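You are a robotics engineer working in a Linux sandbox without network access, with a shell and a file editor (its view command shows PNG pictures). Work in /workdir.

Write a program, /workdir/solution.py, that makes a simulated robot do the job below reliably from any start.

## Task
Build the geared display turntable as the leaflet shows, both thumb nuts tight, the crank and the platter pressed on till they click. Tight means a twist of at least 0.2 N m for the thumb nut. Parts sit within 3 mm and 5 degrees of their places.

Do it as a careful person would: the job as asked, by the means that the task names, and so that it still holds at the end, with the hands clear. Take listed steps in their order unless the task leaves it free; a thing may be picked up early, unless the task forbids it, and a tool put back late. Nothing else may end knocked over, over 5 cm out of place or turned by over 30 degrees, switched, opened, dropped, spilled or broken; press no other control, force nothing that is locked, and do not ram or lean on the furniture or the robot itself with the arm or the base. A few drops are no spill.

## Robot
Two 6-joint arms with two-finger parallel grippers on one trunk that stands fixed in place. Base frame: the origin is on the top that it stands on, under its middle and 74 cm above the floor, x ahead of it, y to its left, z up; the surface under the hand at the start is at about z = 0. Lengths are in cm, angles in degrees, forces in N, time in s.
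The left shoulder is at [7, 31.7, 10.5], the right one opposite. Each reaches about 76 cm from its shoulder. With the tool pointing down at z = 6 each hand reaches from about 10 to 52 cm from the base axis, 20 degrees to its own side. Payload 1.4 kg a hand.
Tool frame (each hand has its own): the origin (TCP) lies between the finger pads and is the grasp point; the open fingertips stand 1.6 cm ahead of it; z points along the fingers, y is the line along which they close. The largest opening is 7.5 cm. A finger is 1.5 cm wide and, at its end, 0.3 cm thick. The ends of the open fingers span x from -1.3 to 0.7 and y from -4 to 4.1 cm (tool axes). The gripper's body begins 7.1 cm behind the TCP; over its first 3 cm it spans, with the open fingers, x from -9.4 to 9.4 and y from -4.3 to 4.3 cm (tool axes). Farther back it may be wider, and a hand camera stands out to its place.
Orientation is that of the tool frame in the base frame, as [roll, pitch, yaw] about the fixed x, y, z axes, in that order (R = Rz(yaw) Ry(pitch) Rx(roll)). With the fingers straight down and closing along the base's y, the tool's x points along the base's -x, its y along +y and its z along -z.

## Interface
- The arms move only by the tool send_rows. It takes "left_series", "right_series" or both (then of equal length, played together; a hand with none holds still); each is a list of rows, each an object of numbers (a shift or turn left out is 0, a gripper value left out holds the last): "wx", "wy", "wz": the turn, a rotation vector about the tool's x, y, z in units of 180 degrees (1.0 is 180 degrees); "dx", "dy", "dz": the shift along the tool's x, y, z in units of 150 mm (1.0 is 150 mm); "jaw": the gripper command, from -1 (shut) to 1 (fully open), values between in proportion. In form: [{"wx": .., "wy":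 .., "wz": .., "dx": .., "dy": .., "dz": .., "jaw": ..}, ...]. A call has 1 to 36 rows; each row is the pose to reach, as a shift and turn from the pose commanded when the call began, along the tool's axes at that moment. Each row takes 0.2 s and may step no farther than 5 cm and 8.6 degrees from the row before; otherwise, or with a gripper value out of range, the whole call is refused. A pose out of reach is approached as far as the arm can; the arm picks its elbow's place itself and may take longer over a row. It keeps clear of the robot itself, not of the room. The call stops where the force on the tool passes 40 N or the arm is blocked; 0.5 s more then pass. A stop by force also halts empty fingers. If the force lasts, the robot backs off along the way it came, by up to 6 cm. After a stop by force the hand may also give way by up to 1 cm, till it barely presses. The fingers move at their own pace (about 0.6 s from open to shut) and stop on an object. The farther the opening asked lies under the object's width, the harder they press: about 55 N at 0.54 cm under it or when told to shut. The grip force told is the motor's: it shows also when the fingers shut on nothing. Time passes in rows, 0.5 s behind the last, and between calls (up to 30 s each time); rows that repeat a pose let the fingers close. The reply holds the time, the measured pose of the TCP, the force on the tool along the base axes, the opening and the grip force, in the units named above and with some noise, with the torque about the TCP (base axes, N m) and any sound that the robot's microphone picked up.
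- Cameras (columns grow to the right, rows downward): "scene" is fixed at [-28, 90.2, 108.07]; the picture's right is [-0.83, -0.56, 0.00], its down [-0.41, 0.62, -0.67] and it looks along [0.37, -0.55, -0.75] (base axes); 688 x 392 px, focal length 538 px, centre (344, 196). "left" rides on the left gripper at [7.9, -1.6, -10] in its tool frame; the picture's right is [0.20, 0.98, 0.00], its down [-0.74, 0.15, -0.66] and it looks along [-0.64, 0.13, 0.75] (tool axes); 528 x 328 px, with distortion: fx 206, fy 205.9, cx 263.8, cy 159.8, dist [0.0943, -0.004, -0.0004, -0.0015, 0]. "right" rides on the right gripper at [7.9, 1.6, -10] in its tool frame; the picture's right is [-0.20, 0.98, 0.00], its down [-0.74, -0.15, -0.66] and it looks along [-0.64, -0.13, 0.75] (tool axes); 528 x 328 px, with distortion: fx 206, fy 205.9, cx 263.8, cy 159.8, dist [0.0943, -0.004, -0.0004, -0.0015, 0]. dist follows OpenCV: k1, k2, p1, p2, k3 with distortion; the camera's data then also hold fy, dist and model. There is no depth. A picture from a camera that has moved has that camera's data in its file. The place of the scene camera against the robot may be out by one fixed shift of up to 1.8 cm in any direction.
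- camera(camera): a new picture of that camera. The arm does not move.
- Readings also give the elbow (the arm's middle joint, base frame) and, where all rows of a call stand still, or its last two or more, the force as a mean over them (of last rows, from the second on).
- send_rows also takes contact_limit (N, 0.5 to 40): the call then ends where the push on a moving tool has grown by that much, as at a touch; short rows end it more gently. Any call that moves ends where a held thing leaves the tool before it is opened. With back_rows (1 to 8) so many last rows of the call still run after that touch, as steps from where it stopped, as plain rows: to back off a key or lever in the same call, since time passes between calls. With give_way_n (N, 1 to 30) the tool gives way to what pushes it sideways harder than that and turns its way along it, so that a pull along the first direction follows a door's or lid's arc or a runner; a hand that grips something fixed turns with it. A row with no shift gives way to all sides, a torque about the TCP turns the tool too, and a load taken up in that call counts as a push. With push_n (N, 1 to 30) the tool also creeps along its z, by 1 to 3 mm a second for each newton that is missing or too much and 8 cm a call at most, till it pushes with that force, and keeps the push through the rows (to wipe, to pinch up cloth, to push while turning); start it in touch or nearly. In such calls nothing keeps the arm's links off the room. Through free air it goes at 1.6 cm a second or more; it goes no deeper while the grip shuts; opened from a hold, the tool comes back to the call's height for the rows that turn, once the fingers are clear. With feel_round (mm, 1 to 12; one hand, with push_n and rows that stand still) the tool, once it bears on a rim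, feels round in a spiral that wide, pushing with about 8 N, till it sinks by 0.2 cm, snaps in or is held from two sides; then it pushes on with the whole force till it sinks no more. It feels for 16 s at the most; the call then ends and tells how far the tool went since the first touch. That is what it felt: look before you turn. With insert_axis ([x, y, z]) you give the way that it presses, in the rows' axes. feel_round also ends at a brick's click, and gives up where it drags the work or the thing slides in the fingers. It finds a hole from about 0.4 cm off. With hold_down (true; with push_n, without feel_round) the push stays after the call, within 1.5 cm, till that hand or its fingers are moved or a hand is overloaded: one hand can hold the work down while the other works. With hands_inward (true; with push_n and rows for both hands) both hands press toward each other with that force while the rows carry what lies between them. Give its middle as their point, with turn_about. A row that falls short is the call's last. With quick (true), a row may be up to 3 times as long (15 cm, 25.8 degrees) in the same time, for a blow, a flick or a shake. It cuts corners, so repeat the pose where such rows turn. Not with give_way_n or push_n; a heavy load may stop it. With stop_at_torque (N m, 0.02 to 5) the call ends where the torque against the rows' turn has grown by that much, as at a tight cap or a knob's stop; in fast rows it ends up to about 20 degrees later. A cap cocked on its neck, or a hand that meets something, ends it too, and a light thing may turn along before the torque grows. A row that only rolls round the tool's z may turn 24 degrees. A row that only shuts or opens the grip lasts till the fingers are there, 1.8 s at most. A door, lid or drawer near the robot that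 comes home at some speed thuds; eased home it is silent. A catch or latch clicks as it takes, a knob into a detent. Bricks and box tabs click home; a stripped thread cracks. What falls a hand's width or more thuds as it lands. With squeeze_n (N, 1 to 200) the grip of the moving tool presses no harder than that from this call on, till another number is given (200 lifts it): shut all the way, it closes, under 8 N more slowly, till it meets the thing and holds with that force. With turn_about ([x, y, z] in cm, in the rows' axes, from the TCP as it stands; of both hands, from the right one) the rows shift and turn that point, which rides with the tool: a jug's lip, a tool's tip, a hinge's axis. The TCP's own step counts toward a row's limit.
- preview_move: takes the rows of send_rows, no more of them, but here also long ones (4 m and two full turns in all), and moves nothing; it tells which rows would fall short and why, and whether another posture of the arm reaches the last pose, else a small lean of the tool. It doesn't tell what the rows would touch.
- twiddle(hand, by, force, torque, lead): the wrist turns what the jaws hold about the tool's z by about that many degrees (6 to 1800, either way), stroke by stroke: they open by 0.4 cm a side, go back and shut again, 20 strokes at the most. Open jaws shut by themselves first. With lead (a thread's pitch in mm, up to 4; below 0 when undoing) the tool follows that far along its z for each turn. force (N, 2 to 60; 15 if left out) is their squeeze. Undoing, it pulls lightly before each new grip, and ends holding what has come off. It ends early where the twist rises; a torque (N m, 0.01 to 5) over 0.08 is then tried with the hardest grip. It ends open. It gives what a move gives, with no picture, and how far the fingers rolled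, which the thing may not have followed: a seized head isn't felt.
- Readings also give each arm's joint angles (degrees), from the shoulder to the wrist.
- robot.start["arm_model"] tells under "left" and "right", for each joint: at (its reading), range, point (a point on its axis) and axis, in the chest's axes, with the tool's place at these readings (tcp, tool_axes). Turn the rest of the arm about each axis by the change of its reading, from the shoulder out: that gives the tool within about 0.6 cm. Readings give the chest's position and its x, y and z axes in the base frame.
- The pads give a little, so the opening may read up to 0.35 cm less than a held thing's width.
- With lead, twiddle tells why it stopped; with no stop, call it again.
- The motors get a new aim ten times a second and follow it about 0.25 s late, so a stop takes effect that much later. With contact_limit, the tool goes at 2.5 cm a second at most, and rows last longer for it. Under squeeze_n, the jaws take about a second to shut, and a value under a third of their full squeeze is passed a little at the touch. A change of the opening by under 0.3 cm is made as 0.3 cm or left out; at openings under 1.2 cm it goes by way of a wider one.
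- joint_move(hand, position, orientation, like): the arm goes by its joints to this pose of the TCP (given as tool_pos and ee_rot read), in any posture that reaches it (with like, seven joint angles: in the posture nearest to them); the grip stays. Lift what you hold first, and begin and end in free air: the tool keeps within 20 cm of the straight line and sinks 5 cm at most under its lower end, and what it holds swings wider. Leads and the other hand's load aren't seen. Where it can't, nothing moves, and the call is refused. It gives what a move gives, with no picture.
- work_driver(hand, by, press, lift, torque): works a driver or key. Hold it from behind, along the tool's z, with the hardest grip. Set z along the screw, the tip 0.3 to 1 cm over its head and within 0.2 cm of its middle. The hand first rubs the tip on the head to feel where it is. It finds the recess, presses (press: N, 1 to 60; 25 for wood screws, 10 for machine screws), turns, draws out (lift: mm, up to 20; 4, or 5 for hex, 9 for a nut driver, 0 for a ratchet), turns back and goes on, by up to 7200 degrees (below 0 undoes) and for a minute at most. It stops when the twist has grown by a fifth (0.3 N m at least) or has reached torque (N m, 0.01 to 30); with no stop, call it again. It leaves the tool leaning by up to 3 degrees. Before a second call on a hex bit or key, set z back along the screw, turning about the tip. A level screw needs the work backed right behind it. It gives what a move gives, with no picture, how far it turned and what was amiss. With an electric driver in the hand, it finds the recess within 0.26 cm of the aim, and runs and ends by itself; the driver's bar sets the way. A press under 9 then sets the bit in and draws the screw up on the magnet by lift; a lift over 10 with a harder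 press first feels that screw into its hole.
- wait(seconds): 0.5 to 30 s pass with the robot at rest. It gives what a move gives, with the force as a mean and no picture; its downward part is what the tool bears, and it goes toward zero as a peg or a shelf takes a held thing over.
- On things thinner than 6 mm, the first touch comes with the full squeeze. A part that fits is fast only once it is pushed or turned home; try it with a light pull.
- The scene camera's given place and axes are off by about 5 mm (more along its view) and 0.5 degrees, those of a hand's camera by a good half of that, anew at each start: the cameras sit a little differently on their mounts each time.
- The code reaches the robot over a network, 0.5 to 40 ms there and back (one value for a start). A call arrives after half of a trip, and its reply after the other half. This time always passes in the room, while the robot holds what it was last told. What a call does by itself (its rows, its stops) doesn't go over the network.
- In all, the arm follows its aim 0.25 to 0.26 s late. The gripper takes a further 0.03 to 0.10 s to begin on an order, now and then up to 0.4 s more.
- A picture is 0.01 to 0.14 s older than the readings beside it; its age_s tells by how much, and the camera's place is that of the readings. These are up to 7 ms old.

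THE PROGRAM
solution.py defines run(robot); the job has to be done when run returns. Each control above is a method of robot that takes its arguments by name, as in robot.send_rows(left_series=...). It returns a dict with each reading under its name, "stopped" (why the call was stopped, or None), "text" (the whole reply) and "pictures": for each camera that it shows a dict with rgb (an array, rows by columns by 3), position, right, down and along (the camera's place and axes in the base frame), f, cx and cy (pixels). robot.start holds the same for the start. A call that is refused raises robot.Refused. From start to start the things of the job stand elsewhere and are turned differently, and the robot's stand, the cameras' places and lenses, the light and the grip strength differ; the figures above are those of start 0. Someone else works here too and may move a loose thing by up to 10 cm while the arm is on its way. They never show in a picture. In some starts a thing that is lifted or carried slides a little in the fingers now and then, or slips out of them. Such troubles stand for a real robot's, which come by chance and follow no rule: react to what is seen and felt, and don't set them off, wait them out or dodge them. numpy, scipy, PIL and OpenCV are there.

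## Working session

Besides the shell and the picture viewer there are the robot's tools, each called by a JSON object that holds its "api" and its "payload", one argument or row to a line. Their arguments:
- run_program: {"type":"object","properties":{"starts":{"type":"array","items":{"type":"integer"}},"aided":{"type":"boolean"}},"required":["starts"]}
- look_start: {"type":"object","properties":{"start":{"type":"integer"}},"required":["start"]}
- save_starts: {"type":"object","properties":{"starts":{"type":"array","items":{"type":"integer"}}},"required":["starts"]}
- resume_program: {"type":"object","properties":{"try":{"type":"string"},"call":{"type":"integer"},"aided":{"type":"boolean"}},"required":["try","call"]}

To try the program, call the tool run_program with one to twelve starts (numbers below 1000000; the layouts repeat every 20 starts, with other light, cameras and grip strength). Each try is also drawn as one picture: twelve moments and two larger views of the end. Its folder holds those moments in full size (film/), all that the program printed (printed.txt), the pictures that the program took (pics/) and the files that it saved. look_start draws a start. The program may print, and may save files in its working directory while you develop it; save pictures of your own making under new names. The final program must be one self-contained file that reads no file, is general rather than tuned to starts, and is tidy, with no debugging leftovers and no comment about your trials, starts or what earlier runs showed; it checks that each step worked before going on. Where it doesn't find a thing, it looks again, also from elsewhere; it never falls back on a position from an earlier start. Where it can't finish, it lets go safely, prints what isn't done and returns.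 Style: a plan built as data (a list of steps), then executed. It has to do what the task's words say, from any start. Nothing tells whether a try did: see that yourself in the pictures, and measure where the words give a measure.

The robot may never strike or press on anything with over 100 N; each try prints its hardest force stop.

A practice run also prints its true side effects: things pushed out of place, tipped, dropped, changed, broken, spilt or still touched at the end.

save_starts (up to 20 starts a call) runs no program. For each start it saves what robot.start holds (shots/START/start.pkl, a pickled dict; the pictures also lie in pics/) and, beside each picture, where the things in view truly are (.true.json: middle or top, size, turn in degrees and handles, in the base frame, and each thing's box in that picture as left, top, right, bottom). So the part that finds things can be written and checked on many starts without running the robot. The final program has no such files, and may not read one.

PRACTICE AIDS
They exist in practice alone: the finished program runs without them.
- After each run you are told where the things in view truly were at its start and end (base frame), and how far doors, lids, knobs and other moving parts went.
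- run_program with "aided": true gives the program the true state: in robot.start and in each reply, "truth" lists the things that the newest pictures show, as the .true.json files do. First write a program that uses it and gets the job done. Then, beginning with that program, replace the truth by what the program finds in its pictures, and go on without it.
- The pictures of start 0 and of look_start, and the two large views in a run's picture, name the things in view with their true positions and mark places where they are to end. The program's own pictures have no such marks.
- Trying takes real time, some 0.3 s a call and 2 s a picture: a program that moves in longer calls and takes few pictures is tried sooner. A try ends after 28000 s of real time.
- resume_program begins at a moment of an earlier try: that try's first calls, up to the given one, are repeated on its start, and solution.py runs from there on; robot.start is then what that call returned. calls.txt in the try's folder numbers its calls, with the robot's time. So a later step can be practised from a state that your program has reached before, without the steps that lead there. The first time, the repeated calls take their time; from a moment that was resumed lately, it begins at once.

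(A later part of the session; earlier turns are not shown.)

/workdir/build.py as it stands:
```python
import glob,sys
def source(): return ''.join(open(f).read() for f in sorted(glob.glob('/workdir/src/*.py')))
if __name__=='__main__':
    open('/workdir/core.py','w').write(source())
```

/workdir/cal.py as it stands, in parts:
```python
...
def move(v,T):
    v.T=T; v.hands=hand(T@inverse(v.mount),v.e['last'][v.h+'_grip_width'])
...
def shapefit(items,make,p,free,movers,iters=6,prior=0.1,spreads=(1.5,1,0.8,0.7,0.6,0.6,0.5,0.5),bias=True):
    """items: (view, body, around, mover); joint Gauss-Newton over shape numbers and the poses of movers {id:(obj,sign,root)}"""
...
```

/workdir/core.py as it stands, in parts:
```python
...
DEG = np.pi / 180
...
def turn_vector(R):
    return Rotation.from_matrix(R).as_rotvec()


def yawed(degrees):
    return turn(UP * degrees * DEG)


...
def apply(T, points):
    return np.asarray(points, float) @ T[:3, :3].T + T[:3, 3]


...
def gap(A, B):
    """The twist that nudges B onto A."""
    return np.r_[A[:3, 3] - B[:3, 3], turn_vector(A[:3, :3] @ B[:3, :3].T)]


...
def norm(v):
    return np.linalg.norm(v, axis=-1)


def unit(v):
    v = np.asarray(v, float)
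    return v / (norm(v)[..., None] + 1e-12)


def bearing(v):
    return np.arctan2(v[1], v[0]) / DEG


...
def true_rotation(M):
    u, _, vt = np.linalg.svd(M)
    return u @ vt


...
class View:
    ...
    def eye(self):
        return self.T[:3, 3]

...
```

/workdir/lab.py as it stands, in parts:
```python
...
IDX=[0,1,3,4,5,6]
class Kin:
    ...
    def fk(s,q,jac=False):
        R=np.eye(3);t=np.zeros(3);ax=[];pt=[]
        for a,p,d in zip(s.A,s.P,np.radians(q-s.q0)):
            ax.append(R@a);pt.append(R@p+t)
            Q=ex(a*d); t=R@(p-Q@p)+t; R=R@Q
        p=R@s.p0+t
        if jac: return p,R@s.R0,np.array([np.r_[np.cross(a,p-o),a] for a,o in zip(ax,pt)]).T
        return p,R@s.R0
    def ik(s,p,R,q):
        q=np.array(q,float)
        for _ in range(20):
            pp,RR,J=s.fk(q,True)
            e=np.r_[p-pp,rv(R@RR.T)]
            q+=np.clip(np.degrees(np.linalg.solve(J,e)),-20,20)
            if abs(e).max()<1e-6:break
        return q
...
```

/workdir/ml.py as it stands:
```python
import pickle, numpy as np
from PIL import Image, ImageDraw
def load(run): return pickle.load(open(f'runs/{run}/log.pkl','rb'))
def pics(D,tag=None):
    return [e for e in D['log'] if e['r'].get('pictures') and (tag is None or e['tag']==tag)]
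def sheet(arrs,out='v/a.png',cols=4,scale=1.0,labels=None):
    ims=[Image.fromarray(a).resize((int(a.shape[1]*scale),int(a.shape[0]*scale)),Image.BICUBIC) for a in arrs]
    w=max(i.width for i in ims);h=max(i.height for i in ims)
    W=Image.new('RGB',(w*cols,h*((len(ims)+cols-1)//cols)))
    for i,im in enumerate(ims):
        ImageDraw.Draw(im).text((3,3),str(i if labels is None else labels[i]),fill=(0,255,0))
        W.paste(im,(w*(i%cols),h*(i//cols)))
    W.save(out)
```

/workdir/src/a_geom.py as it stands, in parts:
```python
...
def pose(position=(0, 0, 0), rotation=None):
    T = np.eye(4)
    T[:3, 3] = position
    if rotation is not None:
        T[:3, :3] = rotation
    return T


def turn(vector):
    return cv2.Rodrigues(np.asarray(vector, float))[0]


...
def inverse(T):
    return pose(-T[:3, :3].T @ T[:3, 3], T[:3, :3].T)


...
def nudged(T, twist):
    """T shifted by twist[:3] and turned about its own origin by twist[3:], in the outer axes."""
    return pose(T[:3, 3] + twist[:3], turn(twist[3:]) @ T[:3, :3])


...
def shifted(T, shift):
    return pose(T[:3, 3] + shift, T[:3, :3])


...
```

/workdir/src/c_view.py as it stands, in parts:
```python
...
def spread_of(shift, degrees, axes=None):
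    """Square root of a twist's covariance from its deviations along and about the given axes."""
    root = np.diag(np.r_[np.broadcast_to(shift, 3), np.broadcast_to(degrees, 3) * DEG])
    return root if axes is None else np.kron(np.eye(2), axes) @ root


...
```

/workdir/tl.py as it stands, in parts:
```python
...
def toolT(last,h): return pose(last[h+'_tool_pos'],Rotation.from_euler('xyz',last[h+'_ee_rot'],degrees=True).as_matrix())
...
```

View /workdir/v/a.png

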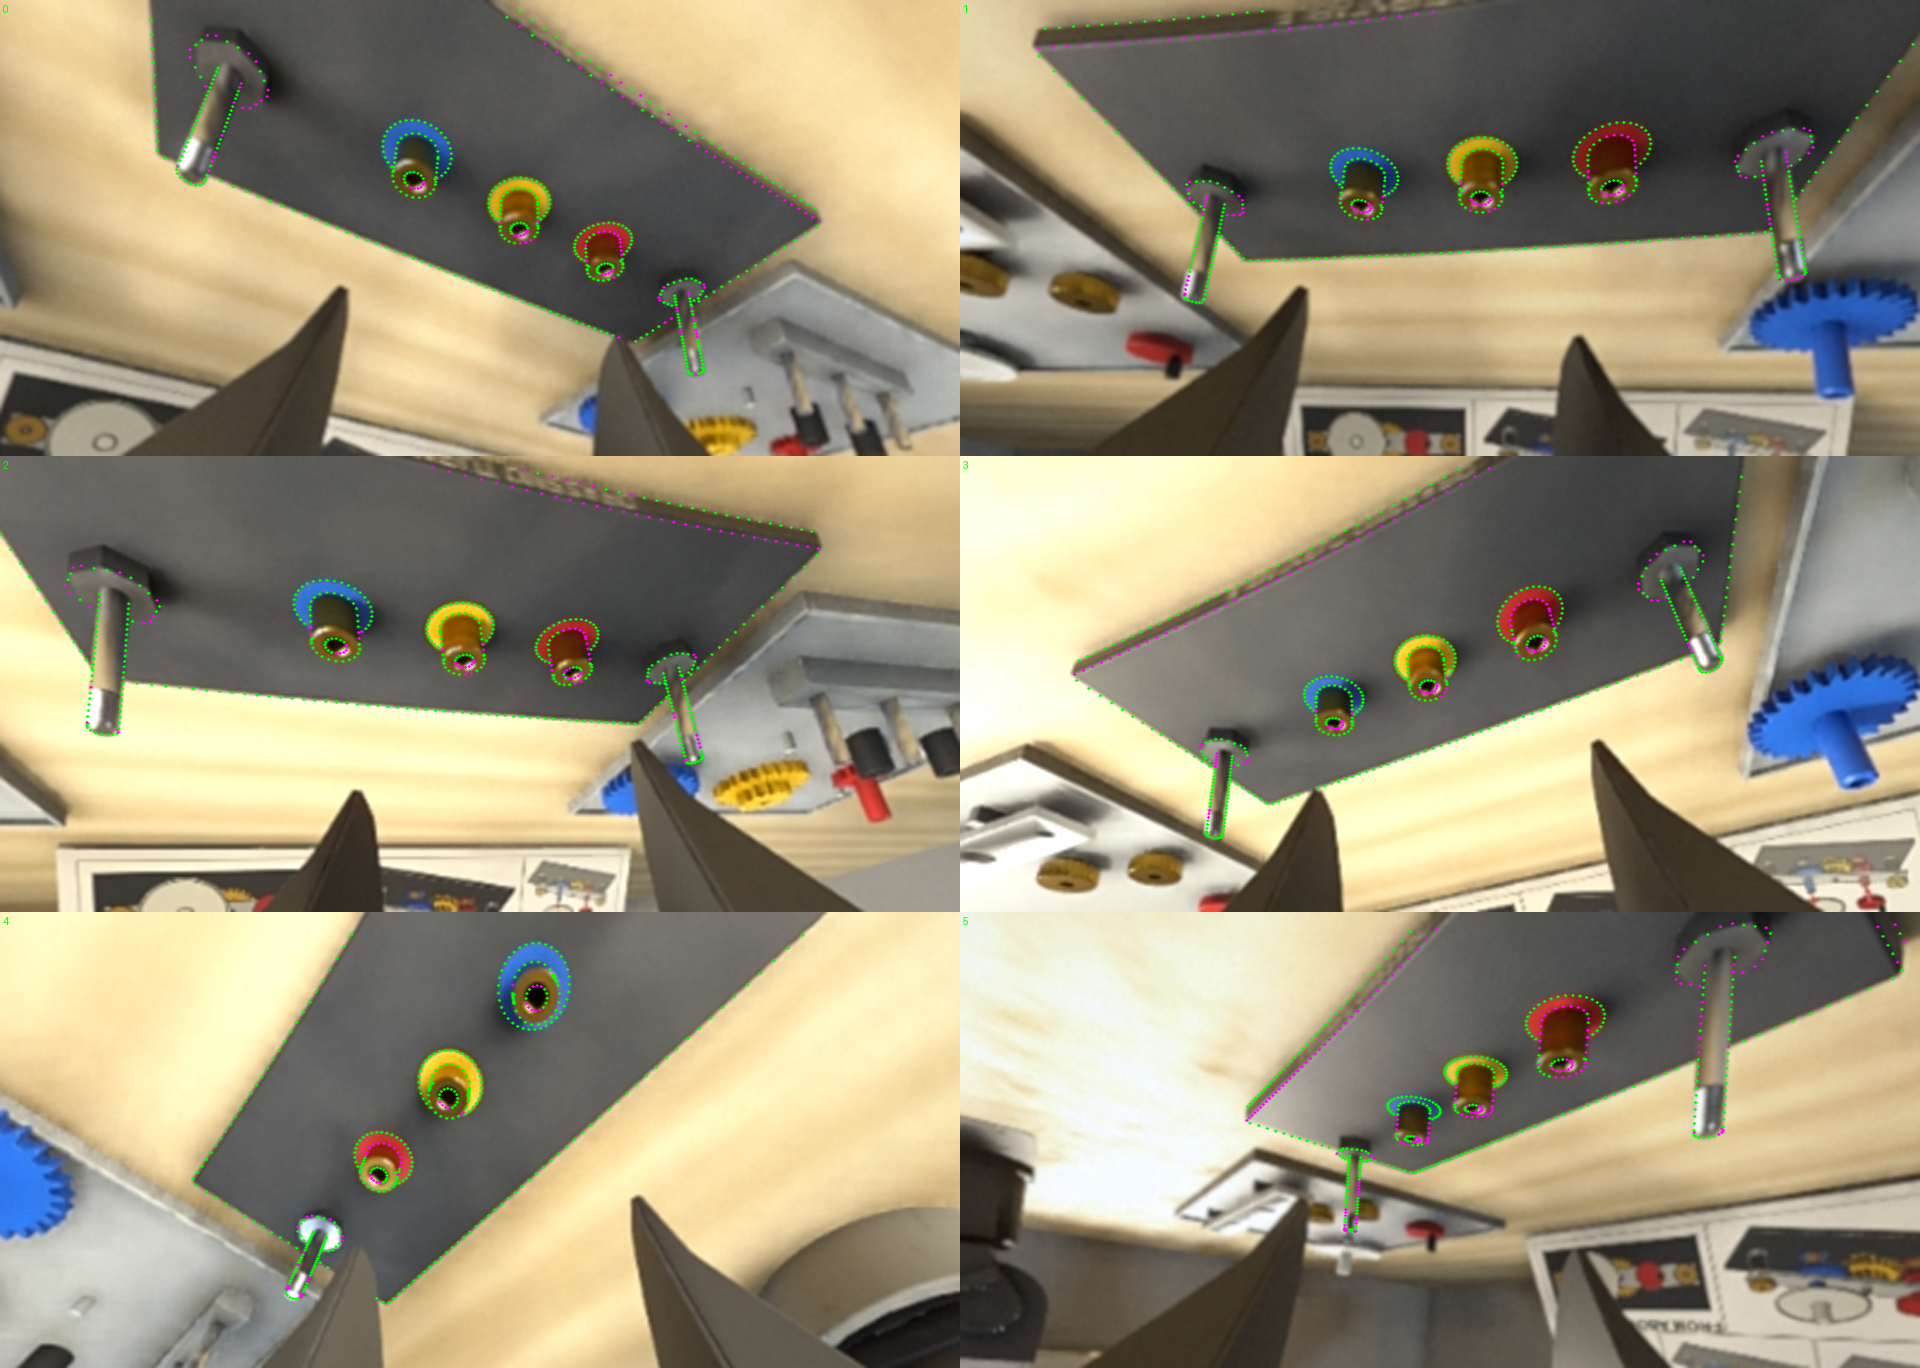

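```bash
cd /workdir; cat > t3.py <<'EOF'
from cal import *
from lab import Kin, IDX
from scipy.optimize import least_squares
allv=pickle.load(open('v/base_views3.pkl','rb'))
p=dict(L=10.77,W=4.77,t=0.8,rr=1.12,x1=-4.5,x2=-0.5,x3=3.5,br=0.68,bz1=2.1,bz2=2.1,bz3=2.1,hr=0.32,s1=-8.8,s2=8.8,hexr=0.98,hexz=1.5,sr=0.28,sz=5.4)
items=[];movers={}
for run,(V,B) in allv.items():
    for v in V:
        move(v,shifted(v.T,(0,0,0.13)))
        items.append((v,B,[],id(v))); movers[id(v)]=(v,-1,spread_of(0.8,3))
p=shapefit(items,base,p,[k for k in p if k not in ('s1','s2')],movers,iters=5,prior=0.3,spreads=(1,0.8,0.6))
pickle.dump(allv,open('v/base_views4.pkl','wb'))
EOF
python3 t3.py; cat > t4.py <<'EOF'
from cal import *
from lab import Kin, IDX
from scipy.optimize import least_squares
allv=pickle.load(open('v/base_views4.pkl','rb'))
for run,(V,B) in allv.items():
    D=load(run)
    for h in ('left','right'):
        k=Kin(D['start'],h); W=[v for v in V if v.h==h]
        Q=[];G=[];LAG=[]
        for v in W:
            T=toolT(v.e['last'],h); q0=np.array(v.e['last'][h+'_joint angles'])[IDX]; q=k.ik(T[:3,3],T[:3,:3],q0); Q.append(q)
            LAG.append(k.ik(*v.e['cmd'],q)-q)
        M=W[0].mount
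        def grav(q):
            p,R,J=k.fk(q,True); c=p+R@np.array([-4,0,-14.]); Jc=J[:3]+np.cross(J[3:].T,c-p).T
            return -Jc[2]/30
        def res(x,mode):
            out=[]
            for v,q,lag in zip(W,Q,LAG):
                dq=x[:6].copy()
                if mode>=1: dq+=x[15:21]*grav(q)
                if mode>=2: dq+=x[21:27]*np.tanh(grav(q)*30)
                if mode>=3: dq+=x[27:33]*np.sign(lag)
                p,R=k.fk(q+dq); T=nudged(pose(p,R),np.zeros(6))@M@pose(x[6:9],turn(x[9:12]*DEG))
                Tb=nudged(B.T,np.r_[x[12:14],0,0,0,x[14]*DEG])
                g=gap(Tb@inverse(B.T)@v.T,T); out.append(np.r_[g[:3]/0.1,g[3:]/DEG/0.3])
            return np.r_[np.concatenate(out),x[:6]/3,x[6:9]/0.3,x[9:12]/0.3,x[12:14]/0.05,x[14]/0.4,x[15:]/2]
        for mode in range(4):
            s=least_squares(res,np.zeros(33),args=(mode,),loss='soft_l1'); r=s.fun[:6*len(W)].reshape(-1,6)*[.1,.1,.1,.3,.3,.3]
            print(run,h,mode,'rms',np.sqrt((r**2).mean(0)),'off',s.x[:6],'mount',s.x[6:12])
            if mode: print('      ',s.x[15:21],s.x[21:27],s.x[27:])
EOF
python3 t4.py
```

```text
median |off| 0.212 L=10.749(0.006) W=4.775(0.004) t=0.683(0.015) rr=1.121(0.002) x1=-4.494(0.005) x2=-0.491(0.005) x3=3.516(0.005) br=0.679(0.002) bz1=1.972(0.017) bz2=1.963(0.017) bz3=1.971(0.017) hr=0.322(0.006) hexr=0.972(0.008) hexz=1.389(0.018) sr=0.271(0.002) sz=5.272(0.018)
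005_start1 left 0 rms [0.13 0.1  0.08 0.23 0.15 0.22] off [-1.16  0.33  1.2   0.47 -0.32  2.39] mount [ 0.06 -0.12 -0.14 -0.15  0.47  0.23]
005_start1 left 1 rms [0.13 0.1  0.07 0.23 0.15 0.22] off [-1.16 -0.14  0.21  0.63 -0.32  2.38] mount [ 0.07 -0.17 -0.09 -0.16  0.46  0.22]
       [-0.    0.39  0.93  0.21  0.25  0.  ] [0. 0. 0. 0. 0. 0.] [0. 0. 0. 0. 0. 0.]
005_start1 left 2 rms [0.13 0.1  0.07 0.22 0.15 0.22] off [-1.16 -0.1   0.12  0.65 -0.32  2.39] mount [ 0.07 -0.17 -0.09 -0.17  0.46  0.22]
       [-0.    0.4   0.98  0.38 -0.01  0.  ] [-0.   -0.04  0.05 -0.04  0.15  0.13] [0. 0. 0. 0. 0. 0.]
005_start1 left 3 rms [0.09 0.07 0.08 0.24 0.15 0.16] off [-1.29 -0.09  0.39  0.63 -0.32  2.22] mount [ 0.06 -0.15 -0.09 -0.14  0.32  0.18]
       [-0.    0.36  0.62 -0.02  0.01  0.  ] [ 0.   -0.04  0.17 -0.01  0.2   0.12] [-0.2  -0.07 -0.01 -0.08  0.03  0.17]
005_start1 right 0 rms [0.09 0.07 0.07 0.2  0.18 0.23] off [-0.41  0.15  0.73 -0.39 -0.86  0.07] mount [-0.01 -0.19 -0.41 -0.4   0.13  0.11]
005_start1 right 1 rms [0.1  0.06 0.07 0.2  0.18 0.23] off [-0.41 -0.36  0.14 -0.29 -0.86  0.06] mount [-0.01 -0.23 -0.38 -0.4   0.13  0.11]
       [ 0.    0.47  0.58 -0.06  0.12 -0.01] [0. 0. 0. 0. 0. 0.] [0. 0. 0. 0. 0. 0.]
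005_start1 right 2 rms [0.09 0.06 0.06 0.2  0.18 0.23] off [-0.42 -0.24  0.11 -0.26 -0.86  0.05] mount [-0.01 -0.24 -0.38 -0.4   0.14  0.12]
       [ 0.    0.45  0.52 -0.78 -0.   -0.01] [-0.   -0.11  0.05  0.15  0.05 -0.18] [0. 0. 0. 0. 0. 0.]
005_start1 right 3 rms [0.07 0.05 0.05 0.18 0.11 0.16] off [-0.33 -0.23  0.21 -0.39 -0.83 -0.04] mount [-0.04 -0.19 -0.4  -0.35  0.11  0.1 ]
       [-0.    0.44  0.42 -0.55 -0.01 -0.  ] [-0.   -0.1   0.09  0.09 -0.24 -0.  ] [-0.14  0.05  0.14  0.1  -0.2  -0.17]
005_start3 left 0 rms [0.12 0.11 0.13 0.23 0.31 0.32] off [ 1.22  0.44  0.31 -0.74  1.67 -4.31] mount [ 0.29 -0.14 -0.3  -0.3  -0.02 -0.04]
005_start3 left 1 rms [0.12 0.09 0.11 0.18 0.36 0.31] off [ 1.24  0.18 -1.69 -0.49  1.67 -4.22] mount [ 0.3  -0.21 -0.23 -0.31 -0.02 -0.04]
       [ 0.    0.31  2.01 -0.07  0.03  0.  ] [0. 0. 0. 0. 0. 0.] [0. 0. 0. 0. 0. 0.]
005_start3 left 2 rms [0.12 0.09 0.11 0.18 0.36 0.31] off [ 1.24  0.12 -1.25 -0.48  1.67 -4.22] mount [ 0.3  -0.21 -0.23 -0.32 -0.02 -0.04]
       [ 0.    0.32  2.11 -0.03  0.    0.  ] [ 0.    0.05 -0.53 -0.02  0.02  0.13] [0. 0. 0. 0. 0. 0.]
005_start3 left 3 rms [0.11 0.09 0.1  0.21 0.36 0.27] off [ 1.23  0.23 -1.04 -0.63  1.66 -4.23] mount [ 0.29 -0.14 -0.26 -0.32 -0.02 -0.04]
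       [-0.    0.18  1.91 -0.18  0.01  0.01] [-0.    0.1  -0.45 -0.03  0.14  0.15] [-0.15  0.06  0.07  0.    0.    0.03]
005_start3 right 0 rms [0.17 0.07 0.13 0.27 0.34 0.4 ] off [ 1.19 -0.15  1.54 -2.57  0.62 -0.5 ] mount [-0.23  0.04 -0.19 -0.34  0.16  0.2 ]
005_start3 right 1 rms [0.18 0.07 0.11 0.26 0.32 0.4 ] off [ 1.19 -0.8   2.2  -2.55  0.63 -0.59] mount [-0.23 -0.01 -0.16 -0.34  0.18  0.22]
       [ 0.    0.43 -0.7   1.52  0.25 -0.01] [0. 0. 0. 0. 0. 0.] [0. 0. 0. 0. 0. 0.]
005_start3 right 2 rms [0.17 0.07 0.11 0.27 0.32 0.4 ] off [ 1.19 -0.54  1.59 -2.54  0.62 -0.59] mount [-0.23 -0.01 -0.15 -0.35  0.18  0.22]
       [-0.    0.4  -0.76  1.34  0.   -0.01] [-0.   -0.24  0.66  0.04  0.16 -0.23] [0. 0. 0. 0. 0. 0.]
005_start3 right 3 rms [0.12 0.07 0.13 0.2  0.25 0.36] off [ 1.26 -0.62  1.59 -2.65  0.54 -0.74] mount [-0.23 -0.01 -0.22 -0.3   0.08  0.11]
       [-0.    0.54 -0.73  0.69 -0.   -0.  ] [-0.   -0.27  0.66  0.04 -0.01 -0.06] [-0.14 -0.17 -0.19 -0.22 -0.08 -0.25]
```

```bash
cd /workdir; cat > t5.py <<'EOF'
from tl import *
from lab import Kin, IDX
for run in ('004_start1','005_start1','005_start3'):
  D=load(run)
  for h in ('left','right'):
    k=Kin(D['start'],h); L=[];Tq=[];Q=[]
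    for e in D['log']:
        if e['h']!=h or e['tag'] not in('rows','wait') or e['r']['stopped']: continue
        r=e['r']; T=toolT(r,h); q=k.ik(T[:3,3],T[:3,:3],np.array(r[h+'_joint angles'])[IDX]); qc=k.ik(*e['cmd'],q)
        p,R,J=k.fk(q,True); J[:3]/=100
        L.append(qc-q); Tq.append(J.T@np.r_[r[h+'_force'],r[h+'_ft_torque']]); Q.append(q)
    if not L: continue
    L=np.array(L);Tq=np.array(Tq)
    print(run,h,len(L))
    for j in range(6):
        A=np.c_[L[:,j]*DEG,np.ones(len(L))]; c=np.linalg.lstsq(A,Tq[:,j],rcond=None)[0]
        print('  j',j,'K',c.round(2),'res',np.std(A@c-Tq[:,j]).round(3),'lag pct',np.percentile(L[:,j],[2,15,50,85,98]))
print([k for k in D['log'][2]['r']])
EOF
python3 t5.py
```

```text
004_start1 right 93
  j 0 K [-16.73   0.01] res 0.159 lag pct [-0.48 -0.29 -0.19 -0.12  0.6 ]
  j 1 K [-13.66  -0.08] res 0.259 lag pct [-1.41 -1.12 -0.88  0.67  1.22]
  j 2 K [-28.3   -0.17] res 0.321 lag pct [-1.19 -0.8  -0.21  0.43  1.1 ]
  j 3 K [-4.23 -0.16] res 0.277 lag pct [-1.33 -0.68 -0.43 -0.33  1.15]
  j 4 K [-2.36 -0.04] res 0.094 lag pct [-1.16 -0.49  0.12  0.16  1.25]
  j 5 K [-1.79  0.01] res 0.032 lag pct [-1.59 -0.4  -0.34 -0.3   1.59]
005_start1 left 31
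  j 0 K [-30.79  -0.03] res 0.183 lag pct [-0.56 -0.37 -0.18  0.33  0.5 ]
  j 1 K [14.32 -0.06] res 0.282 lag pct [-1.3  -0.94 -0.53  0.73  1.1 ]
  j 2 K [-64.75   0.11] res 0.269 lag pct [-1.29 -0.88  0.58  0.84  1.17]
  j 3 K [53.36  0.08] res 0.451 lag pct [-1.   -0.59 -0.38  0.48  0.69]
  j 4 K [ 5.07 -0.07] res 0.157 lag pct [-0.74 -0.07  0.3   0.47  0.73]
  j 5 K [0.03 0.04] res 0.075 lag pct [-0.76 -0.54  0.44  0.55  0.69]
005_start1 right 32
  j 0 K [-20.26   0.01] res 0.164 lag pct [-0.51 -0.42  0.08  0.5   0.62]
  j 1 K [17.81 -0.05] res 0.297 lag pct [-1.15 -0.88 -0.68  0.71  1.05]
  j 2 K [-61.02  -0.08] res 0.286 lag pct [-1.46 -0.92  0.62  0.87  1.  ]
  j 3 K [35.23 -0.01] res 0.435 lag pct [-1.16 -0.85 -0.44  0.37  1.  ]
  j 4 K [ 0.2  -0.01] res 0.154 lag pct [-0.83 -0.54  0.29  0.68  0.93]
  j 5 K [-0.81 -0.03] res 0.083 lag pct [-0.76 -0.65  0.56  0.79  0.92]
005_start3 left 34
  j 0 K [-20.58  -0.06] res 0.154 lag pct [-0.52 -0.36 -0.2   0.36  0.56]
  j 1 K [ 9.37 -0.03] res 0.261 lag pct [-1.   -0.85 -0.54  0.73  0.99]
  j 2 K [-56.2    0.01] res 0.26 lag pct [-1.35 -1.09  0.66  0.78  0.9 ]
  j 3 K [31.98 -0.04] res 0.415 lag pct [-1.   -0.67 -0.42  0.6   0.81]
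  j 4 K [ 2.11 -0.01] res 0.117 lag pct [-0.87 -0.42  0.41  0.8   0.97]
  j 5 K [-2.38  0.03] res 0.073 lag pct [-0.77 -0.61  0.54  0.68  0.85]
005_start3 right 32
  j 0 K [-24.43  -0.02] res 0.208 lag pct [-0.4  -0.32  0.09  0.38  0.44]
  j 1 K [17.25  0.02] res 0.264 lag pct [-1.42 -1.06 -0.23  0.9   1.19]
  j 2 K [-58.94   0.12] res 0.379 lag pct [-1.32 -1.11  0.7   0.85  1.03]
  j 3 K [52.27  0.18] res 0.448 lag pct [-1.15 -0.75 -0.52  0.51  0.89]
  j 4 K [-2.85  0.01] res 0.133 lag pct [-0.83 -0.54  0.2   0.63  0.82]
  j 5 K [ 1.53 -0.04] res 0.094 lag pct [-0.74 -0.45  0.38  0.54  0.66]
['stopped', 'text', 'taken', 'truth', 'pictures']
```

```bash
cd /workdir; cat > src/d_arm.py <<'EOF'


# ---------------------------------------------------------------- arms

JOINTS = [0, 1, 3, 4, 5, 6]
DOWN = np.diag([-1.0, 1.0, -1.0])
STIFFNESS = np.array([80, 80, 80, 10, 10, 10.0])       # N m per radian
FRICTION = np.array([0.45, 1.05, 1.0, 0.8, 0.8, 0.85])  # degrees by which a moving joint trails
FULL_OPENING = 7.5


class Trouble(Exception):
    """A step did not go as it should."""


class Chain:
    """Kinematics of one arm, in joint readings (degrees)."""

    def __init__(self, model, chest):
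        self.zero = np.array(model['at'])[JOINTS]
        self.range = np.array(model['range'])[JOINTS]
        self.points = apply(chest, np.array(model['point'])[JOINTS])
        self.axes = unit(np.array(model['axis'])[JOINTS]) @ chest[:3, :3].T
        self.home = chest @ pose(model['tcp'], true_rotation(np.array(model['tool_axes']).T))

    def links(self, q):
        """Tool pose, and each joint's point and axis."""
        R, t, points, axes = np.eye(3), np.zeros(3), np.zeros((6, 3)), np.zeros((6, 3))
        for k, angle in enumerate((q - self.zero) * DEG):
            points[k], axes[k] = R @ self.points[k] + t, R @ self.axes[k]
            R = R @ turn(self.axes[k] * angle)
            t = points[k] - R @ self.points[k]
        return pose(t, R) @ self.home, points, axes

    def tool(self, q):
        return self.links(q)[0]

    def jacobian(self, q, point=(0, 0, 0)):
        """Tool pose, and the twist of a point of the tool per degree of each joint."""
        T, points, axes = self.links(q)
        return T, np.c_[np.cross(axes, apply(T, point) - points), axes].T * DEG

    def solve(self, T, q):
        q = np.array(q, float)
        for _ in range(30):
            here, J = self.jacobian(q)
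            miss = gap(T, here)
            if abs(miss).max() < 2e-5:
                return q
            step = np.linalg.lstsq(J, miss, rcond=1e-6)[0]
            q += step * min(1, 25 / abs(step).max())
        return None

    def room(self, q):
        """Degrees left to the nearest joint limit."""
        return min((q - self.range[:, 0]).min(), (self.range[:, 1] - q).min())


class Arm:
    """Drives one arm by its joint readings, leading each joint by the angle that friction costs."""

    def __init__(self, link, side):
        start = link.reading
        self.link, self.side = link, side
        self.chain = Chain(start['arm_model'][side], pose(start['chest position'], np.array(start['chest axes']).T))
        self.shoulder = self.chain.points[0]
        self.q = self.chain.zero
        self.read()
        self.command = self.chain.tool(self.q)
        self.aim = self.q.copy()
        self.trail = np.array([-FRICTION, FRICTION])

    def __getitem__(self, name):
        return self.link.reading[self.side + '_' + name]

    def read(self):
        told = pose(self['tool_pos'], Rotation.from_euler('xyz', self['ee_rot'], degrees=True).as_matrix())
        angles = np.array(self['joint angles'])[JOINTS]
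        T, J = self.chain.jacobian(angles)
        weight = np.r_[[1 / 0.015] * 3, [1 / (0.05 * DEG)] * 3][:, None]
        self.q = angles + np.linalg.lstsq(np.vstack([J * weight, np.eye(6) / 0.05]),
                                          np.r_[gap(told, T) * weight[:, 0], np.zeros(6)], rcond=None)[0]
        self.width = self['grip_width']

    def jump(self, q):
        """Goes by the joints to an absolute aim, which also tells the aim that later rows start from."""
        T = self.chain.tool(q)
        angles = Rotation.from_matrix(T[:3, :3]).as_euler('xyz', degrees=True)
        reply = self.link.call('joint_move', hand=self.side, position=T[:3, 3].tolist(), orientation=angles.tolist())
        self.command, self.aim = T, np.array(q)
        if reply['stopped']:
            self.halted()
        return reply

    def halted(self):
        self.command, self.aim = self.chain.tool(self.q), self.q.copy()

    def send(self, aims, opening=None, **options):
        """Plays joint aims as rows; returns why the robot stopped, or None."""
        path, last = [], self.aim
        for q in aims:
            q = np.clip(q, self.chain.range[:, 0] + 0.3, self.chain.range[:, 1] - 0.3)
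            step = gap(self.chain.tool(q), self.chain.tool(last))
            n = int(max(norm(step[:3]) / 4.5, norm(step[3:]) / DEG / 7.8)) + 1
            path += [last + (q - last) * k / n for k in range(1, n + 1)]
            last = q
        for first in range(0, len(path), 36):
            chunk, rows = path[first:first + 36], []
            for q in chunk:
                step = inverse(self.command) @ self.chain.tool(q)
                numbers = np.r_[step[:3, 3] / 15, turn_vector(step[:3, :3]) / np.pi]
                rows.append(dict(zip(('dx', 'dy', 'dz', 'wx', 'wy', 'wz'), numbers.tolist())))
                if opening is not None:
                    rows[-1]['jaw'] = float(np.clip(2 * opening / FULL_OPENING - 1, -1, 1))
            reply = self.link.call('send_rows', **{self.side + '_series': rows}, **options)
            self.command, self.aim = self.chain.tool(chunk[-1]), chunk[-1]
            if reply['stopped']:
                self.halted()
                return reply['stopped']
        return None

    def slack(self):
        """The aim at which no joint is pulled either way."""
        return self.q + self.trail.mean(0)

    def follow(self, path, rest=2, learn=True, extra=0.0, **options):
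        """Moves the joints along a path of readings; extra is added to the aims, as for a push."""
        start, last, aims = self.q.copy(), self.q.copy(), []
        pull = np.zeros(6)
        for q in path:
            pull = np.clip(pull + (q - last) / 0.04, -1, 1)
            aims.append(q + self.trail.mean(0) + pull * np.diff(self.trail, axis=0)[0] / 2 + extra)
            last = q
        stopped = self.send(aims + aims[-1:] * rest, **options)
        if learn and not stopped:
            for j in np.flatnonzero(abs(pull) > 0.99):
                way = int(pull[j] > 0)
                seen = pull[j] * (self.aim[j] - self.q[j])
                known = pull[j] * self.trail[way, j]
                moved = abs(self.q[j] - start[j]) > 0.06
                known += (0.6 if moved else 1.0) * (seen - known)
                self.trail[way, j] = pull[j] * np.clip(known, 0.2 * FRICTION[j], 2.0 * FRICTION[j])
        return stopped

    def correction(self, goal, point, tolerance):
        """The joint steps that best bring a point of the tool to where it is at the joint goal.

        Each joint that moves lands a little off, so only those move that are worth it.
        """
        J = self.chain.jacobian(self.q, point)[1] / tolerance[:, None]
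        miss = J @ (goal - self.q)
        best, least = np.zeros(6), miss @ miss
        for count in range(1, 7):
            for chosen in map(list, itertools.combinations(range(6), count)):
                part = J[:, chosen]
                step = np.linalg.solve(part.T @ part + 1e-3 * np.eye(count), part.T @ miss)
                cost = ((miss - part @ step) ** 2).sum() + (part ** 2).sum() * 0.07 ** 2
                if cost < least and abs(step).min() > 0.05:
                    best, least = np.zeros(6), cost
                    best[chosen] = step
        return best, norm(miss)

    def settle(self, goal, point=(0, 0, 0), across=0.04, height=0.12, tries=6):
        tolerance = np.array([across, across, height, 0.6 * DEG, 0.6 * DEG, 1.5 * DEG])
        for _ in range(tries):
            step, miss = self.correction(goal, point, tolerance)
            if miss < 1.3 or not step.any():
                break
            stopped = self.follow([self.q + step])
            if stopped:
                return stopped
        return None

    def push_aim(self, force, point=(0, 0, 0), torque=(0, 0, 0)):
        """How far the aims must lie beyond the joints for a force (N) at a point of the tool."""
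        J = self.chain.jacobian(self.q, point)[1] / DEG
        return J.T @ np.r_[np.asarray(force) / 100, torque] / STIFFNESS / DEG


class Link:
    """The robot with its latest readings."""

    def __init__(self, robot):
        self.robot, self.reading, self.arms = robot, dict(robot.start), {}
        self.arms = {side: Arm(self, side) for side in ('left', 'right')}

    def call(self, name, **arguments):
        reply = getattr(self.robot, name)(**arguments)
        if 'clock' in reply:
            self.reading.update(reply)
            for arm in self.arms.values():
                arm.read()
        return reply
EOF
python3 build.py
cat > solution.py <<'EOF'
import sys; sys.path.insert(0,'/workdir')
from core import *
import pickle
np.set_printoptions(precision=2, suppress=True, linewidth=200)
def run(robot):
    L=Link(robot); A=L.arms['right']; C=A.chain
    A.jump(C.solve(pose((28,-28,15),DOWN),A.q))
    def line(T,step=2.0,**kw):
        T0=C.tool(A.q); g=gap(T,T0); n=int(max(norm(g[:3])/step,norm(g[3:])/DEG/6))+1; q=A.q; P=[]
        for k in range(1,n+1): q=C.solve(nudged(T0,g*k/n),q); P.append(q)
        A.follow(P,**kw); return q
    rng=np.random.default_rng(0)
    tip=(0,0,3)
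    for trial in range(10):
        p=np.array([rng.uniform(20,33),rng.uniform(-8,8),11]); T=pose(p,yawed(bearing(p-A.shoulder)+rng.uniform(-70,70))@turn([0,-5*DEG,0])@DOWN)
        q=line(T); errs=[]
        def err(T): return (apply(C.tool(A.q),tip)-apply(T,tip))*10
        errs.append(err(T))
        for i in range(6):
            c=L.reading['clock']; A.settle(q,tip,tries=1)
            if L.reading['clock']==c: break
            errs.append(err(T))
        L.call('wait',seconds=3); errs.append(err(T))
        print('go',' '.join(np.array2string(e,precision=1) for e in errs), gap(T,C.tool(A.q))[3:]/DEG)
        errs=[]
        for k in range(1,6):
            T2=shifted(T,(0,0,-0.4*k)); q=C.solve(T2,q)
            st,_=A.correction(q,tip,np.array([.04,.04,.12,.01,.01,.026])); A.follow([A.q+st]); errs.append(err(T2))
        print('   down',' '.join(np.array2string(e,precision=1) for e in errs), A.trail[0],A.trail[1])
    line(pose((24,-16,12),yawed(30)@DOWN),opening=0)
    q=line(pose((16,-12,4),yawed(60)@DOWN))
    for z in np.arange(3.6,-4.5,-0.6):
        T=pose((16,-12,z),yawed(60)@DOWN); q=C.solve(T,q); s=A.follow([q],learn=False,rest=3)
        J=C.jacobian(A.q)[1]/DEG; J[:3]/=100
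        print(round(z,1),C.tool(A.q)[:3,3],'lag',A.aim-A.q,'tau',J.T@np.r_[A['force'],A['ft_torque']],A['force'],s)
        if s: break
    print(L.reading['text'])
    line(pose((16,-12,4),yawed(60)@DOWN),learn=False)
    line(pose((16,-12,1.0),yawed(60)@DOWN),learn=False)
    for F in ([0,0,-8],[0,0,-16],[0,0,-24],[4,0,-24],[0,4,-24],[-4,0,-24],[0,-4,-24],[0,0,-32]):
        s=A.send([A.slack()+A.push_aim(F,(0,0,1.6))]*4)
        J=C.jacobian(A.q)[1]/DEG; J[:3]/=100
        print(F,C.tool(A.q)[:3,3],'lag',A.aim-A.q,'tau',J.T@np.r_[A['force'],A['ft_torque']],A['force'],s)
    line(pose((16,-12,8),yawed(60)@DOWN),learn=False)
EOF
```

```text
(no output)
```

{"api": "run_program", "payload": {
  "starts": [2],
  "aided": true
}}

```text
start 2: the program ran to its end; ended at 204 s after 129 calls; force stops 1, the hardest at 45 N; side effects: none; picture: runs/006_start2/film.png
truly, at the start (base frame, cm): turntable base middle [23.9, 7.4, 2.8], turned 161.0 degrees; small gear middle [32.5, 36.7, 2.4], turned -90.0 degrees; double gear middle [32.5, 30.0, 1.4], turned -90.0 degrees; tall gear middle [32.5, 22.5, 3.0], turned -90.0 degrees; spacer middle [24.9, 30.3, 1.8], turned -112.0 degrees; spacer middle [26.9, 20.2, 1.8], turned -73.0 degrees; bridge middle [22.3, -22.5, 1.7], turned -90.0 degrees; thumb nut middle [28.1, -14.0, 1.2], turned -90.0 degrees; thumb nut middle [27.1, -23.1, 1.2], turned 85.0 degrees; hand crank middle [35.0, -15.5, 1.9], turned -90.0 degrees; platter middle [36.0, -24.5, 2.3], turned 111.0 degrees; gear tray middle [28.5, 29.5, 1.0], turned -90.0 degrees; platter tray middle [29.5, -22.5, 0.7], turned -90.0 degrees; turntable leaflet middle [55.3, -1.1, 13.3], turned -88.0 degrees
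truly, at the end (base frame, cm): turntable base middle [23.9, 7.4, 2.8], turned 161.0 degrees; axle middle [22.3, 30.5, 3.0], turned -90.0 degrees; axle middle [22.3, 26.5, 3.0], turned -90.0 degrees; small gear middle [32.5, 36.7, 2.4], turned -90.0 degrees; double gear middle [32.5, 30.0, 1.4], turned -90.0 degrees; tall gear middle [32.5, 22.5, 3.0], turned -90.0 degrees; spacer middle [24.9, 30.3, 1.8], turned -112.0 degrees; spacer middle [26.9, 20.2, 1.8], turned -73.0 degrees; bridge middle [22.3, -22.5, 1.7], turned -90.0 degrees; thumb nut middle [28.1, -14.0, 1.2], turned -90.0 degrees; thumb nut middle [27.1, -23.1, 1.2], turned 85.0 degrees; hand crank middle [35.0, -15.5, 1.9], turned -90.0 degrees; platter middle [36.0, -24.5, 2.3], turned 111.0 degrees; gear tray middle [28.5, 29.5, 1.0], turned -90.0 degrees; platter tray middle [29.5, -22.5, 0.7], turned -90.0 degrees; turntable leaflet middle [55.3, -1.1, 13.3], turned -88.0 degrees
5.2] None
-2.4 [ 15.84 -12.33   1.36] lag [ -0.34   5.49   5.16 -10.81   0.57  -0.78] tau [ 0.59 -7.47 -7.1   1.76 -0.52  0.15] [-2.9, 1.0, 39.8] None
-3.0 [ 16.03 -12.07   1.82] lag [0. 0. 0. 0. 0. 0.] tau [-0.26 -1.5  -1.72  0.03  0.22 -0.08] [1.6, 0.1, 7.3] stopped in row 2 (right hand): the force on the tool passed its limit at 45 N (the readings are from after the stop); the commanded pose is now the measured one
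clock: 188.0
left_tool_pos: [39.77, 29.46, 11.73]
left_ee_rot: [-179.3, -0.2, -179.8]
left_force: [0.7, 0.2, -0.8]
left_ft_torque: [-0.03, 0.0, -0.02]
left_grip_width: 7.5
left_grasp_force: 0.1
left_joint angles: [0.5, 24.7, 0.0, 76.2, 79.2, 89.3, 0.7]
left_elbow: [19.0, 29.91, 34.47]
right_tool_pos: [16.02, -12.07, 1.82]
right_ee_rot: [-179.8, 0.1, -119.9]
right_force: [1.6, 0.1, 7.3]
right_ft_torque: [0.07, -0.03, 0.02]
right_grip_width: 0.0
right_grasp_force: 0.0
right_joint angles: [60.8, 0.5, 0.0, 129.2, 50.2, 90.2, 0.7]
right_elbow: [7.11, -27.99, 36.89]
right joints allow a turn about the tool's z of: [120.0, -130.0]
chest position: [0.01, -0.01, 10.48]
chest axes: [[1.0, 0.0, 0.0], [0.0, 1.0, 0.0], [0.0, 0.0, 1.0]]
stops so far: 1, the hardest at 45 N
stopped in row 2 (right hand): the force on the tool passed its limit at 45 N (the readings are from after the stop); the commanded pose is now the measured one
[0, 0, -8] [ 15.72 -12.48   1.83] lag [ 0.06  0.92  0.55 -2.35  0.11 -0.  ] tau [ 0.21 -1.86 -1.51  0.69 -0.19  0.03] [-1.4, -0.5, 10.3] None
[0, 0, -16] [ 15.73 -12.49   1.77] lag [-0.03  1.84  1.44 -4.52  0.12 -0.04] tau [ 0.04 -3.07 -2.62  1.05 -0.07 -0.02] [-0.7, -1.1, 16.9] None
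[0, 0, -24] [ 15.76 -12.47   1.73] lag [-0.    2.84  2.49 -6.93  0.19  0.02] tau [ 0.23 -4.76 -4.44  1.32 -0.2   0.02] [-1.2, 0.0, 25.8] None
[4, 0, -24] [ 15.9  -12.51   1.73] lag [-0.46  2.81  1.98 -9.8   3.47 -0.82] tau [ 0.65 -4.29 -3.07  2.17 -0.56  0.08] [-4.6, -2.0, 25.2] None
[0, 4, -24] [ 15.73 -12.33   1.73] lag [  0.01   2.61   1.7  -12.02  -1.52   0.49] tau [-0.04 -4.25 -2.73  2.39  0.09 -0.07] [-2.1, -4.7, 25.2] None
[-4, 0, -24] [ 15.53 -12.44   1.69] lag [ 0.24  3.    2.91 -4.32 -3.2   0.95] tau [-0.69 -4.59 -4.43  1.1   0.63 -0.18] [3.2, -1.7, 24.5] None
[0, -4, -24] [ 15.62 -12.75   1.61] lag [-0.11  3.18  3.1  -2.25  1.86 -0.34] tau [ 0.05 -4.82 -5.35  0.51 -0.12  0.03] [1.0, 2.5, 24.7] None
[0, 0, -32] [ 15.57 -12.7    1.42] lag [-0.15  3.38  3.37 -9.74  0.21 -0.12] tau [ 0.33 -5.84 -5.29  1.81 -0.27  0.01] [-1.7, -0.1, 32.2] None
```

```bash
cd /workdir; head -n 36 runs/006_start2/printed.txt
```

```text
go [-1.1 -0.6 -0.7] [ 0.2 -0.4  0. ] [ 0.7 -0.1  0.2] [ 0.14  0.16 -0.89]
   down [ 0.3 -0.3 -1.2] [-0.2  0.2 -0.1] [-0.1 -0.9 -2.3] [ 0.4 -0.4  0.8] [-0.6 -0.1 -0.3] [-0.45 -1.42 -0.9  -0.83 -0.61 -0.53] [0.36 0.9  0.93 0.58 0.7  0.76]
go [-0.  -1.2  0. ] [1.6 1.2 0.4] [1.5 0.  0.2] [ 0.2 -0.1  0.4] [ 0.3 -0.1  0.4] [-0.39 -0.29  1.03]
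   down [-0.1  0.4  2.1] [-0.3 -1.5 -1.4] [ 0.2 -1.2 -0.3] [-0.2 -0.2  0.1] [-0.2 -0.6 -1.2] [-0.45 -1.32 -1.04 -0.55 -0.65 -0.73] [0.41 1.05 0.51 0.65 0.7  0.58]
go [ 0.2 -1.4  0.5] [-0.5  1.   0.7] [-0.8 -1.  -0.6] [-0.6 -0.1 -0.5] [-0.2  0.5  0.5] [-0.2  0.3  0.1] [-0.2  0.3 -0. ] [ 0.06  0.08 -0.1 ]
   down [-0.5  0.3  1.6] [0.1 0.3 1. ] [0.3 0.8 0.4] [ 0.1 -0.  -0.7] [ 0.2  0.2 -0.2] [-0.4  -1.38 -1.15 -0.55 -0.67 -0.76] [0.41 1.37 0.57 0.63 0.62 0.74]
go [ 0.3 -0.4 -0.3] [-0.2  0.7  0.5] [ 0.2 -0.3  0.4] [ 0.2 -0.3  0.4] [-0.03 -0.18 -0.52]
   down [-0.5  0.4 -2.1] [-0.7 -0.2 -0.1] [-0.4  0.2  0.7] [ 0.6 -0.5 -0.1] [-0.9 -0.5 -1. ] [-0.32 -1.44 -0.99 -0.47 -0.61 -0.66] [0.41 1.56 0.34 0.52 0.79 0.74]
go [0.4 0.8 3.4] [ 0.1  0.2 -3.1] [-0.2  0.  -1.3] [ 0.1  0.4 -0.5] [0.2 0.3 0.7] [-0.9  0.7 -1.8] [ 0.4 -0.  -0.3] [ 0.6 -0.2 -0. ] [ 0.13 -0.03  0.31]
   down [-0.   1.3  0.2] [ 0.2 -0.3  1.6] [-1.3 -0.1 -2.4] [-0.3 -0.4 -0.2] [-0.5  0.5  1.1] [-0.42 -1.41 -0.99 -0.68 -0.77 -0.66] [0.41 1.03 0.55 0.46 0.77 0.59]
go [-0.6 -0.2  0.4] [ 0.8 -0.1  0.3] [0.2 0.3 0.8] [0.2 0.3 0.8] [-0.23  0.01  0.26]
   down [-0.  -0.2 -0.1] [0.7 1.  0.6] [ 0.2  0.5 -1.6] [-0.2 -0.1 -1.7] [-0.1 -0.4  0.7] [-0.42 -1.46 -1.11 -0.62 -0.77 -0.64] [0.34 1.04 0.66 0.48 0.73 0.67]
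go [0.3 0.1 0.9] [-0.9  1.1  0.4] [-0.3  0.2 -0.1] [-0.3  0.1 -0.4] [ 0.11  0.31 -1.1 ]
   down [0.3 0.  0.6] [0.2 0.3 0.2] [-0.2 -0.5 -1.1] [-0.3 -0.  -0.5] [-0.4 -0.4 -0.2] [-0.51 -1.21 -1.11 -0.43 -0.7  -0.69] [0.34 1.08 0.44 0.55 0.55 0.6 ]
go [ 0.6  0.4 -0.5] [ 1.6 -0.3  0.1] [-0.2 -1.1  0.1] [ 0.7 -0.4  0.1] [-0.3  0.3  0.1] [ 0.4 -0.  -0. ] [0.6 0.  0.1] [-0.35 -0.28  0.56]
   down [-0.5  0.4  2.7] [-0.1  0.4  0.5] [-0.2 -0.3 -0.6] [-0.3 -0.3 -0.8] [-0.7 -1.1 -0.9] [-0.51 -1.35 -1.25 -0.6  -0.66 -0.64] [0.3  1.36 0.45 0.64 0.55 0.63]
go [ 0.8 -0.9 -0.4] [-0.1  1.1  0.6] [-0.5  0.2 -1.1] [0.1 0.5 0.2] [-0.2 -0.2 -0.2] [-0.   0.   0.1] [-0.16  0.02  0.92]
   down [-0.4 -0.  -0.9] [0.5 1.4 0.3] [ 0.1  0.1 -1.2] [-0.1  0.2  1. ] [ 0.3  0.3 -0.2] [-0.43 -1.35 -1.25 -0.38 -0.61 -0.6 ] [0.3  1.28 0.38 0.73 0.72 0.6 ]
go [ 0.8  0.3 -0.5] [-1.6 -0.7 -1.4] [-1.4 -0.7 -1.8] [ 0.1  0.1 -0.2] [0.2 0.5 0.2] [ 0.09  0.27 -0.09]
   down [-0.2  0.5  2.8] [ 0.1 -0.4 -0.6] [-0.1 -0.3 -1.2] [-0.2 -0.6 -0.6] [-0.9 -0.9 -2.3] [-0.43 -1.34 -1.44 -0.21 -0.61 -0.6 ] [0.3  1.34 0.2  0.77 0.67 0.75]
3.6 [ 15.97 -12.07   3.65] lag [ 0.23 -0.87  0.45 -0.58  0.68 -0.5 ] tau [-0.09 -0.11 -0.62 -0.45  0.02  0.04] [1.1, 1.6, 0.0] None
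3.0 [ 15.95 -11.96   3.1 ] lag [ 0.21  0.93  0.47 -0.48  0.56  0.44] tau [ 0.01 -0.26 -0.42 -0.08 -0.07 -0.01] [0.3, 0.5, 1.2] None
2.4 [ 16.04 -12.02   2.52] lag [-0.21  1.08  0.41 -0.44  0.22 -0.72] tau [ 0.07 -0.24 -0.2   0.17 -0.12  0.11] [-0.7, 0.2, 1.7] None
1.8 [ 15.93 -12.03   1.86] lag [ 0.25  0.87  0.4  -0.52  0.65 -0.63] tau [-0.13 -0.95 -0.92  0.23  0.05  0.01] [0.4, -0.3, 5.1] None
1.2 [ 16.02 -12.09   1.83] lag [-0.25  1.53  1.19 -1.95  0.57  0.29] tau [ 0.18 -1.9  -2.11  0.21 -0.12  0.  ] [-0.2, 1.1, 9.8] None
0.6 [ 15.91 -12.01   1.8 ] lag [ 0.21  2.15  2.02 -3.4   0.23 -0.69] tau [-0.11 -2.93 -3.02  0.48 -0.01  0.06] [0.4, 0.3, 15.2] None
-0.0 [ 15.99 -12.1    1.78] lag [-0.32  2.91  2.74 -4.91  0.55 -0.15] tau [ 0.22 -4.09 -4.15  0.75 -0.24  0.05] [-0.7, 0.9, 21.4] None
-0.6 [ 15.86 -12.03   1.72] lag [ 0.12  3.54  3.48 -6.36  0.02 -0.78] tau [-0.13 -5.06 -5.06  0.99  0.04 -0.  ] [0.6, 0.0, 26.6] None
-1.2 [ 15.85 -12.31   1.47] lag [-0.36  3.94  3.85 -7.82  0.58 -0.79] tau [ 0.13 -5.71 -5.78  1.13 -0.11  0.02] [-0.1, 1.0, 30.3] None
-1.8 [ 15.75 -12.28   1.39] lag [ 0.13  4.64  4.5  -9.28  0.35 -0.77] tau [-0.06 -6.64 -6.6   1.37 -0.07  0.06] [0.3, 0.5, 35.2] None
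-2.4 [ 15.84 -12.33   1.36] lag [ -0.34   5.49   5.16 -10.81   0.57  -0.78] tau [ 0.59 -7.47 -7.1   1.76 -0.52  0.15] [-2.9, 1.0, 39.8] None
-3.0 [ 16.03 -12.07   1.82] lag [0. 0. 0. 0. 0. 0.] tau [-0.26 -1.5  -1.72  0.03  0.22 -0.08] [1.6, 0.1, 7.3] stopped in row 2 (right hand): the force on the tool passed its limit at 45 N (the readings are from after the stop); the commanded pose is now the measured one
clock: 188.0
left_tool_pos: [39.77, 29.46, 11.73]
left_ee_rot: [-179.3, -0.2, -179.8]
left_force: [0.7, 0.2, -0.8]
```

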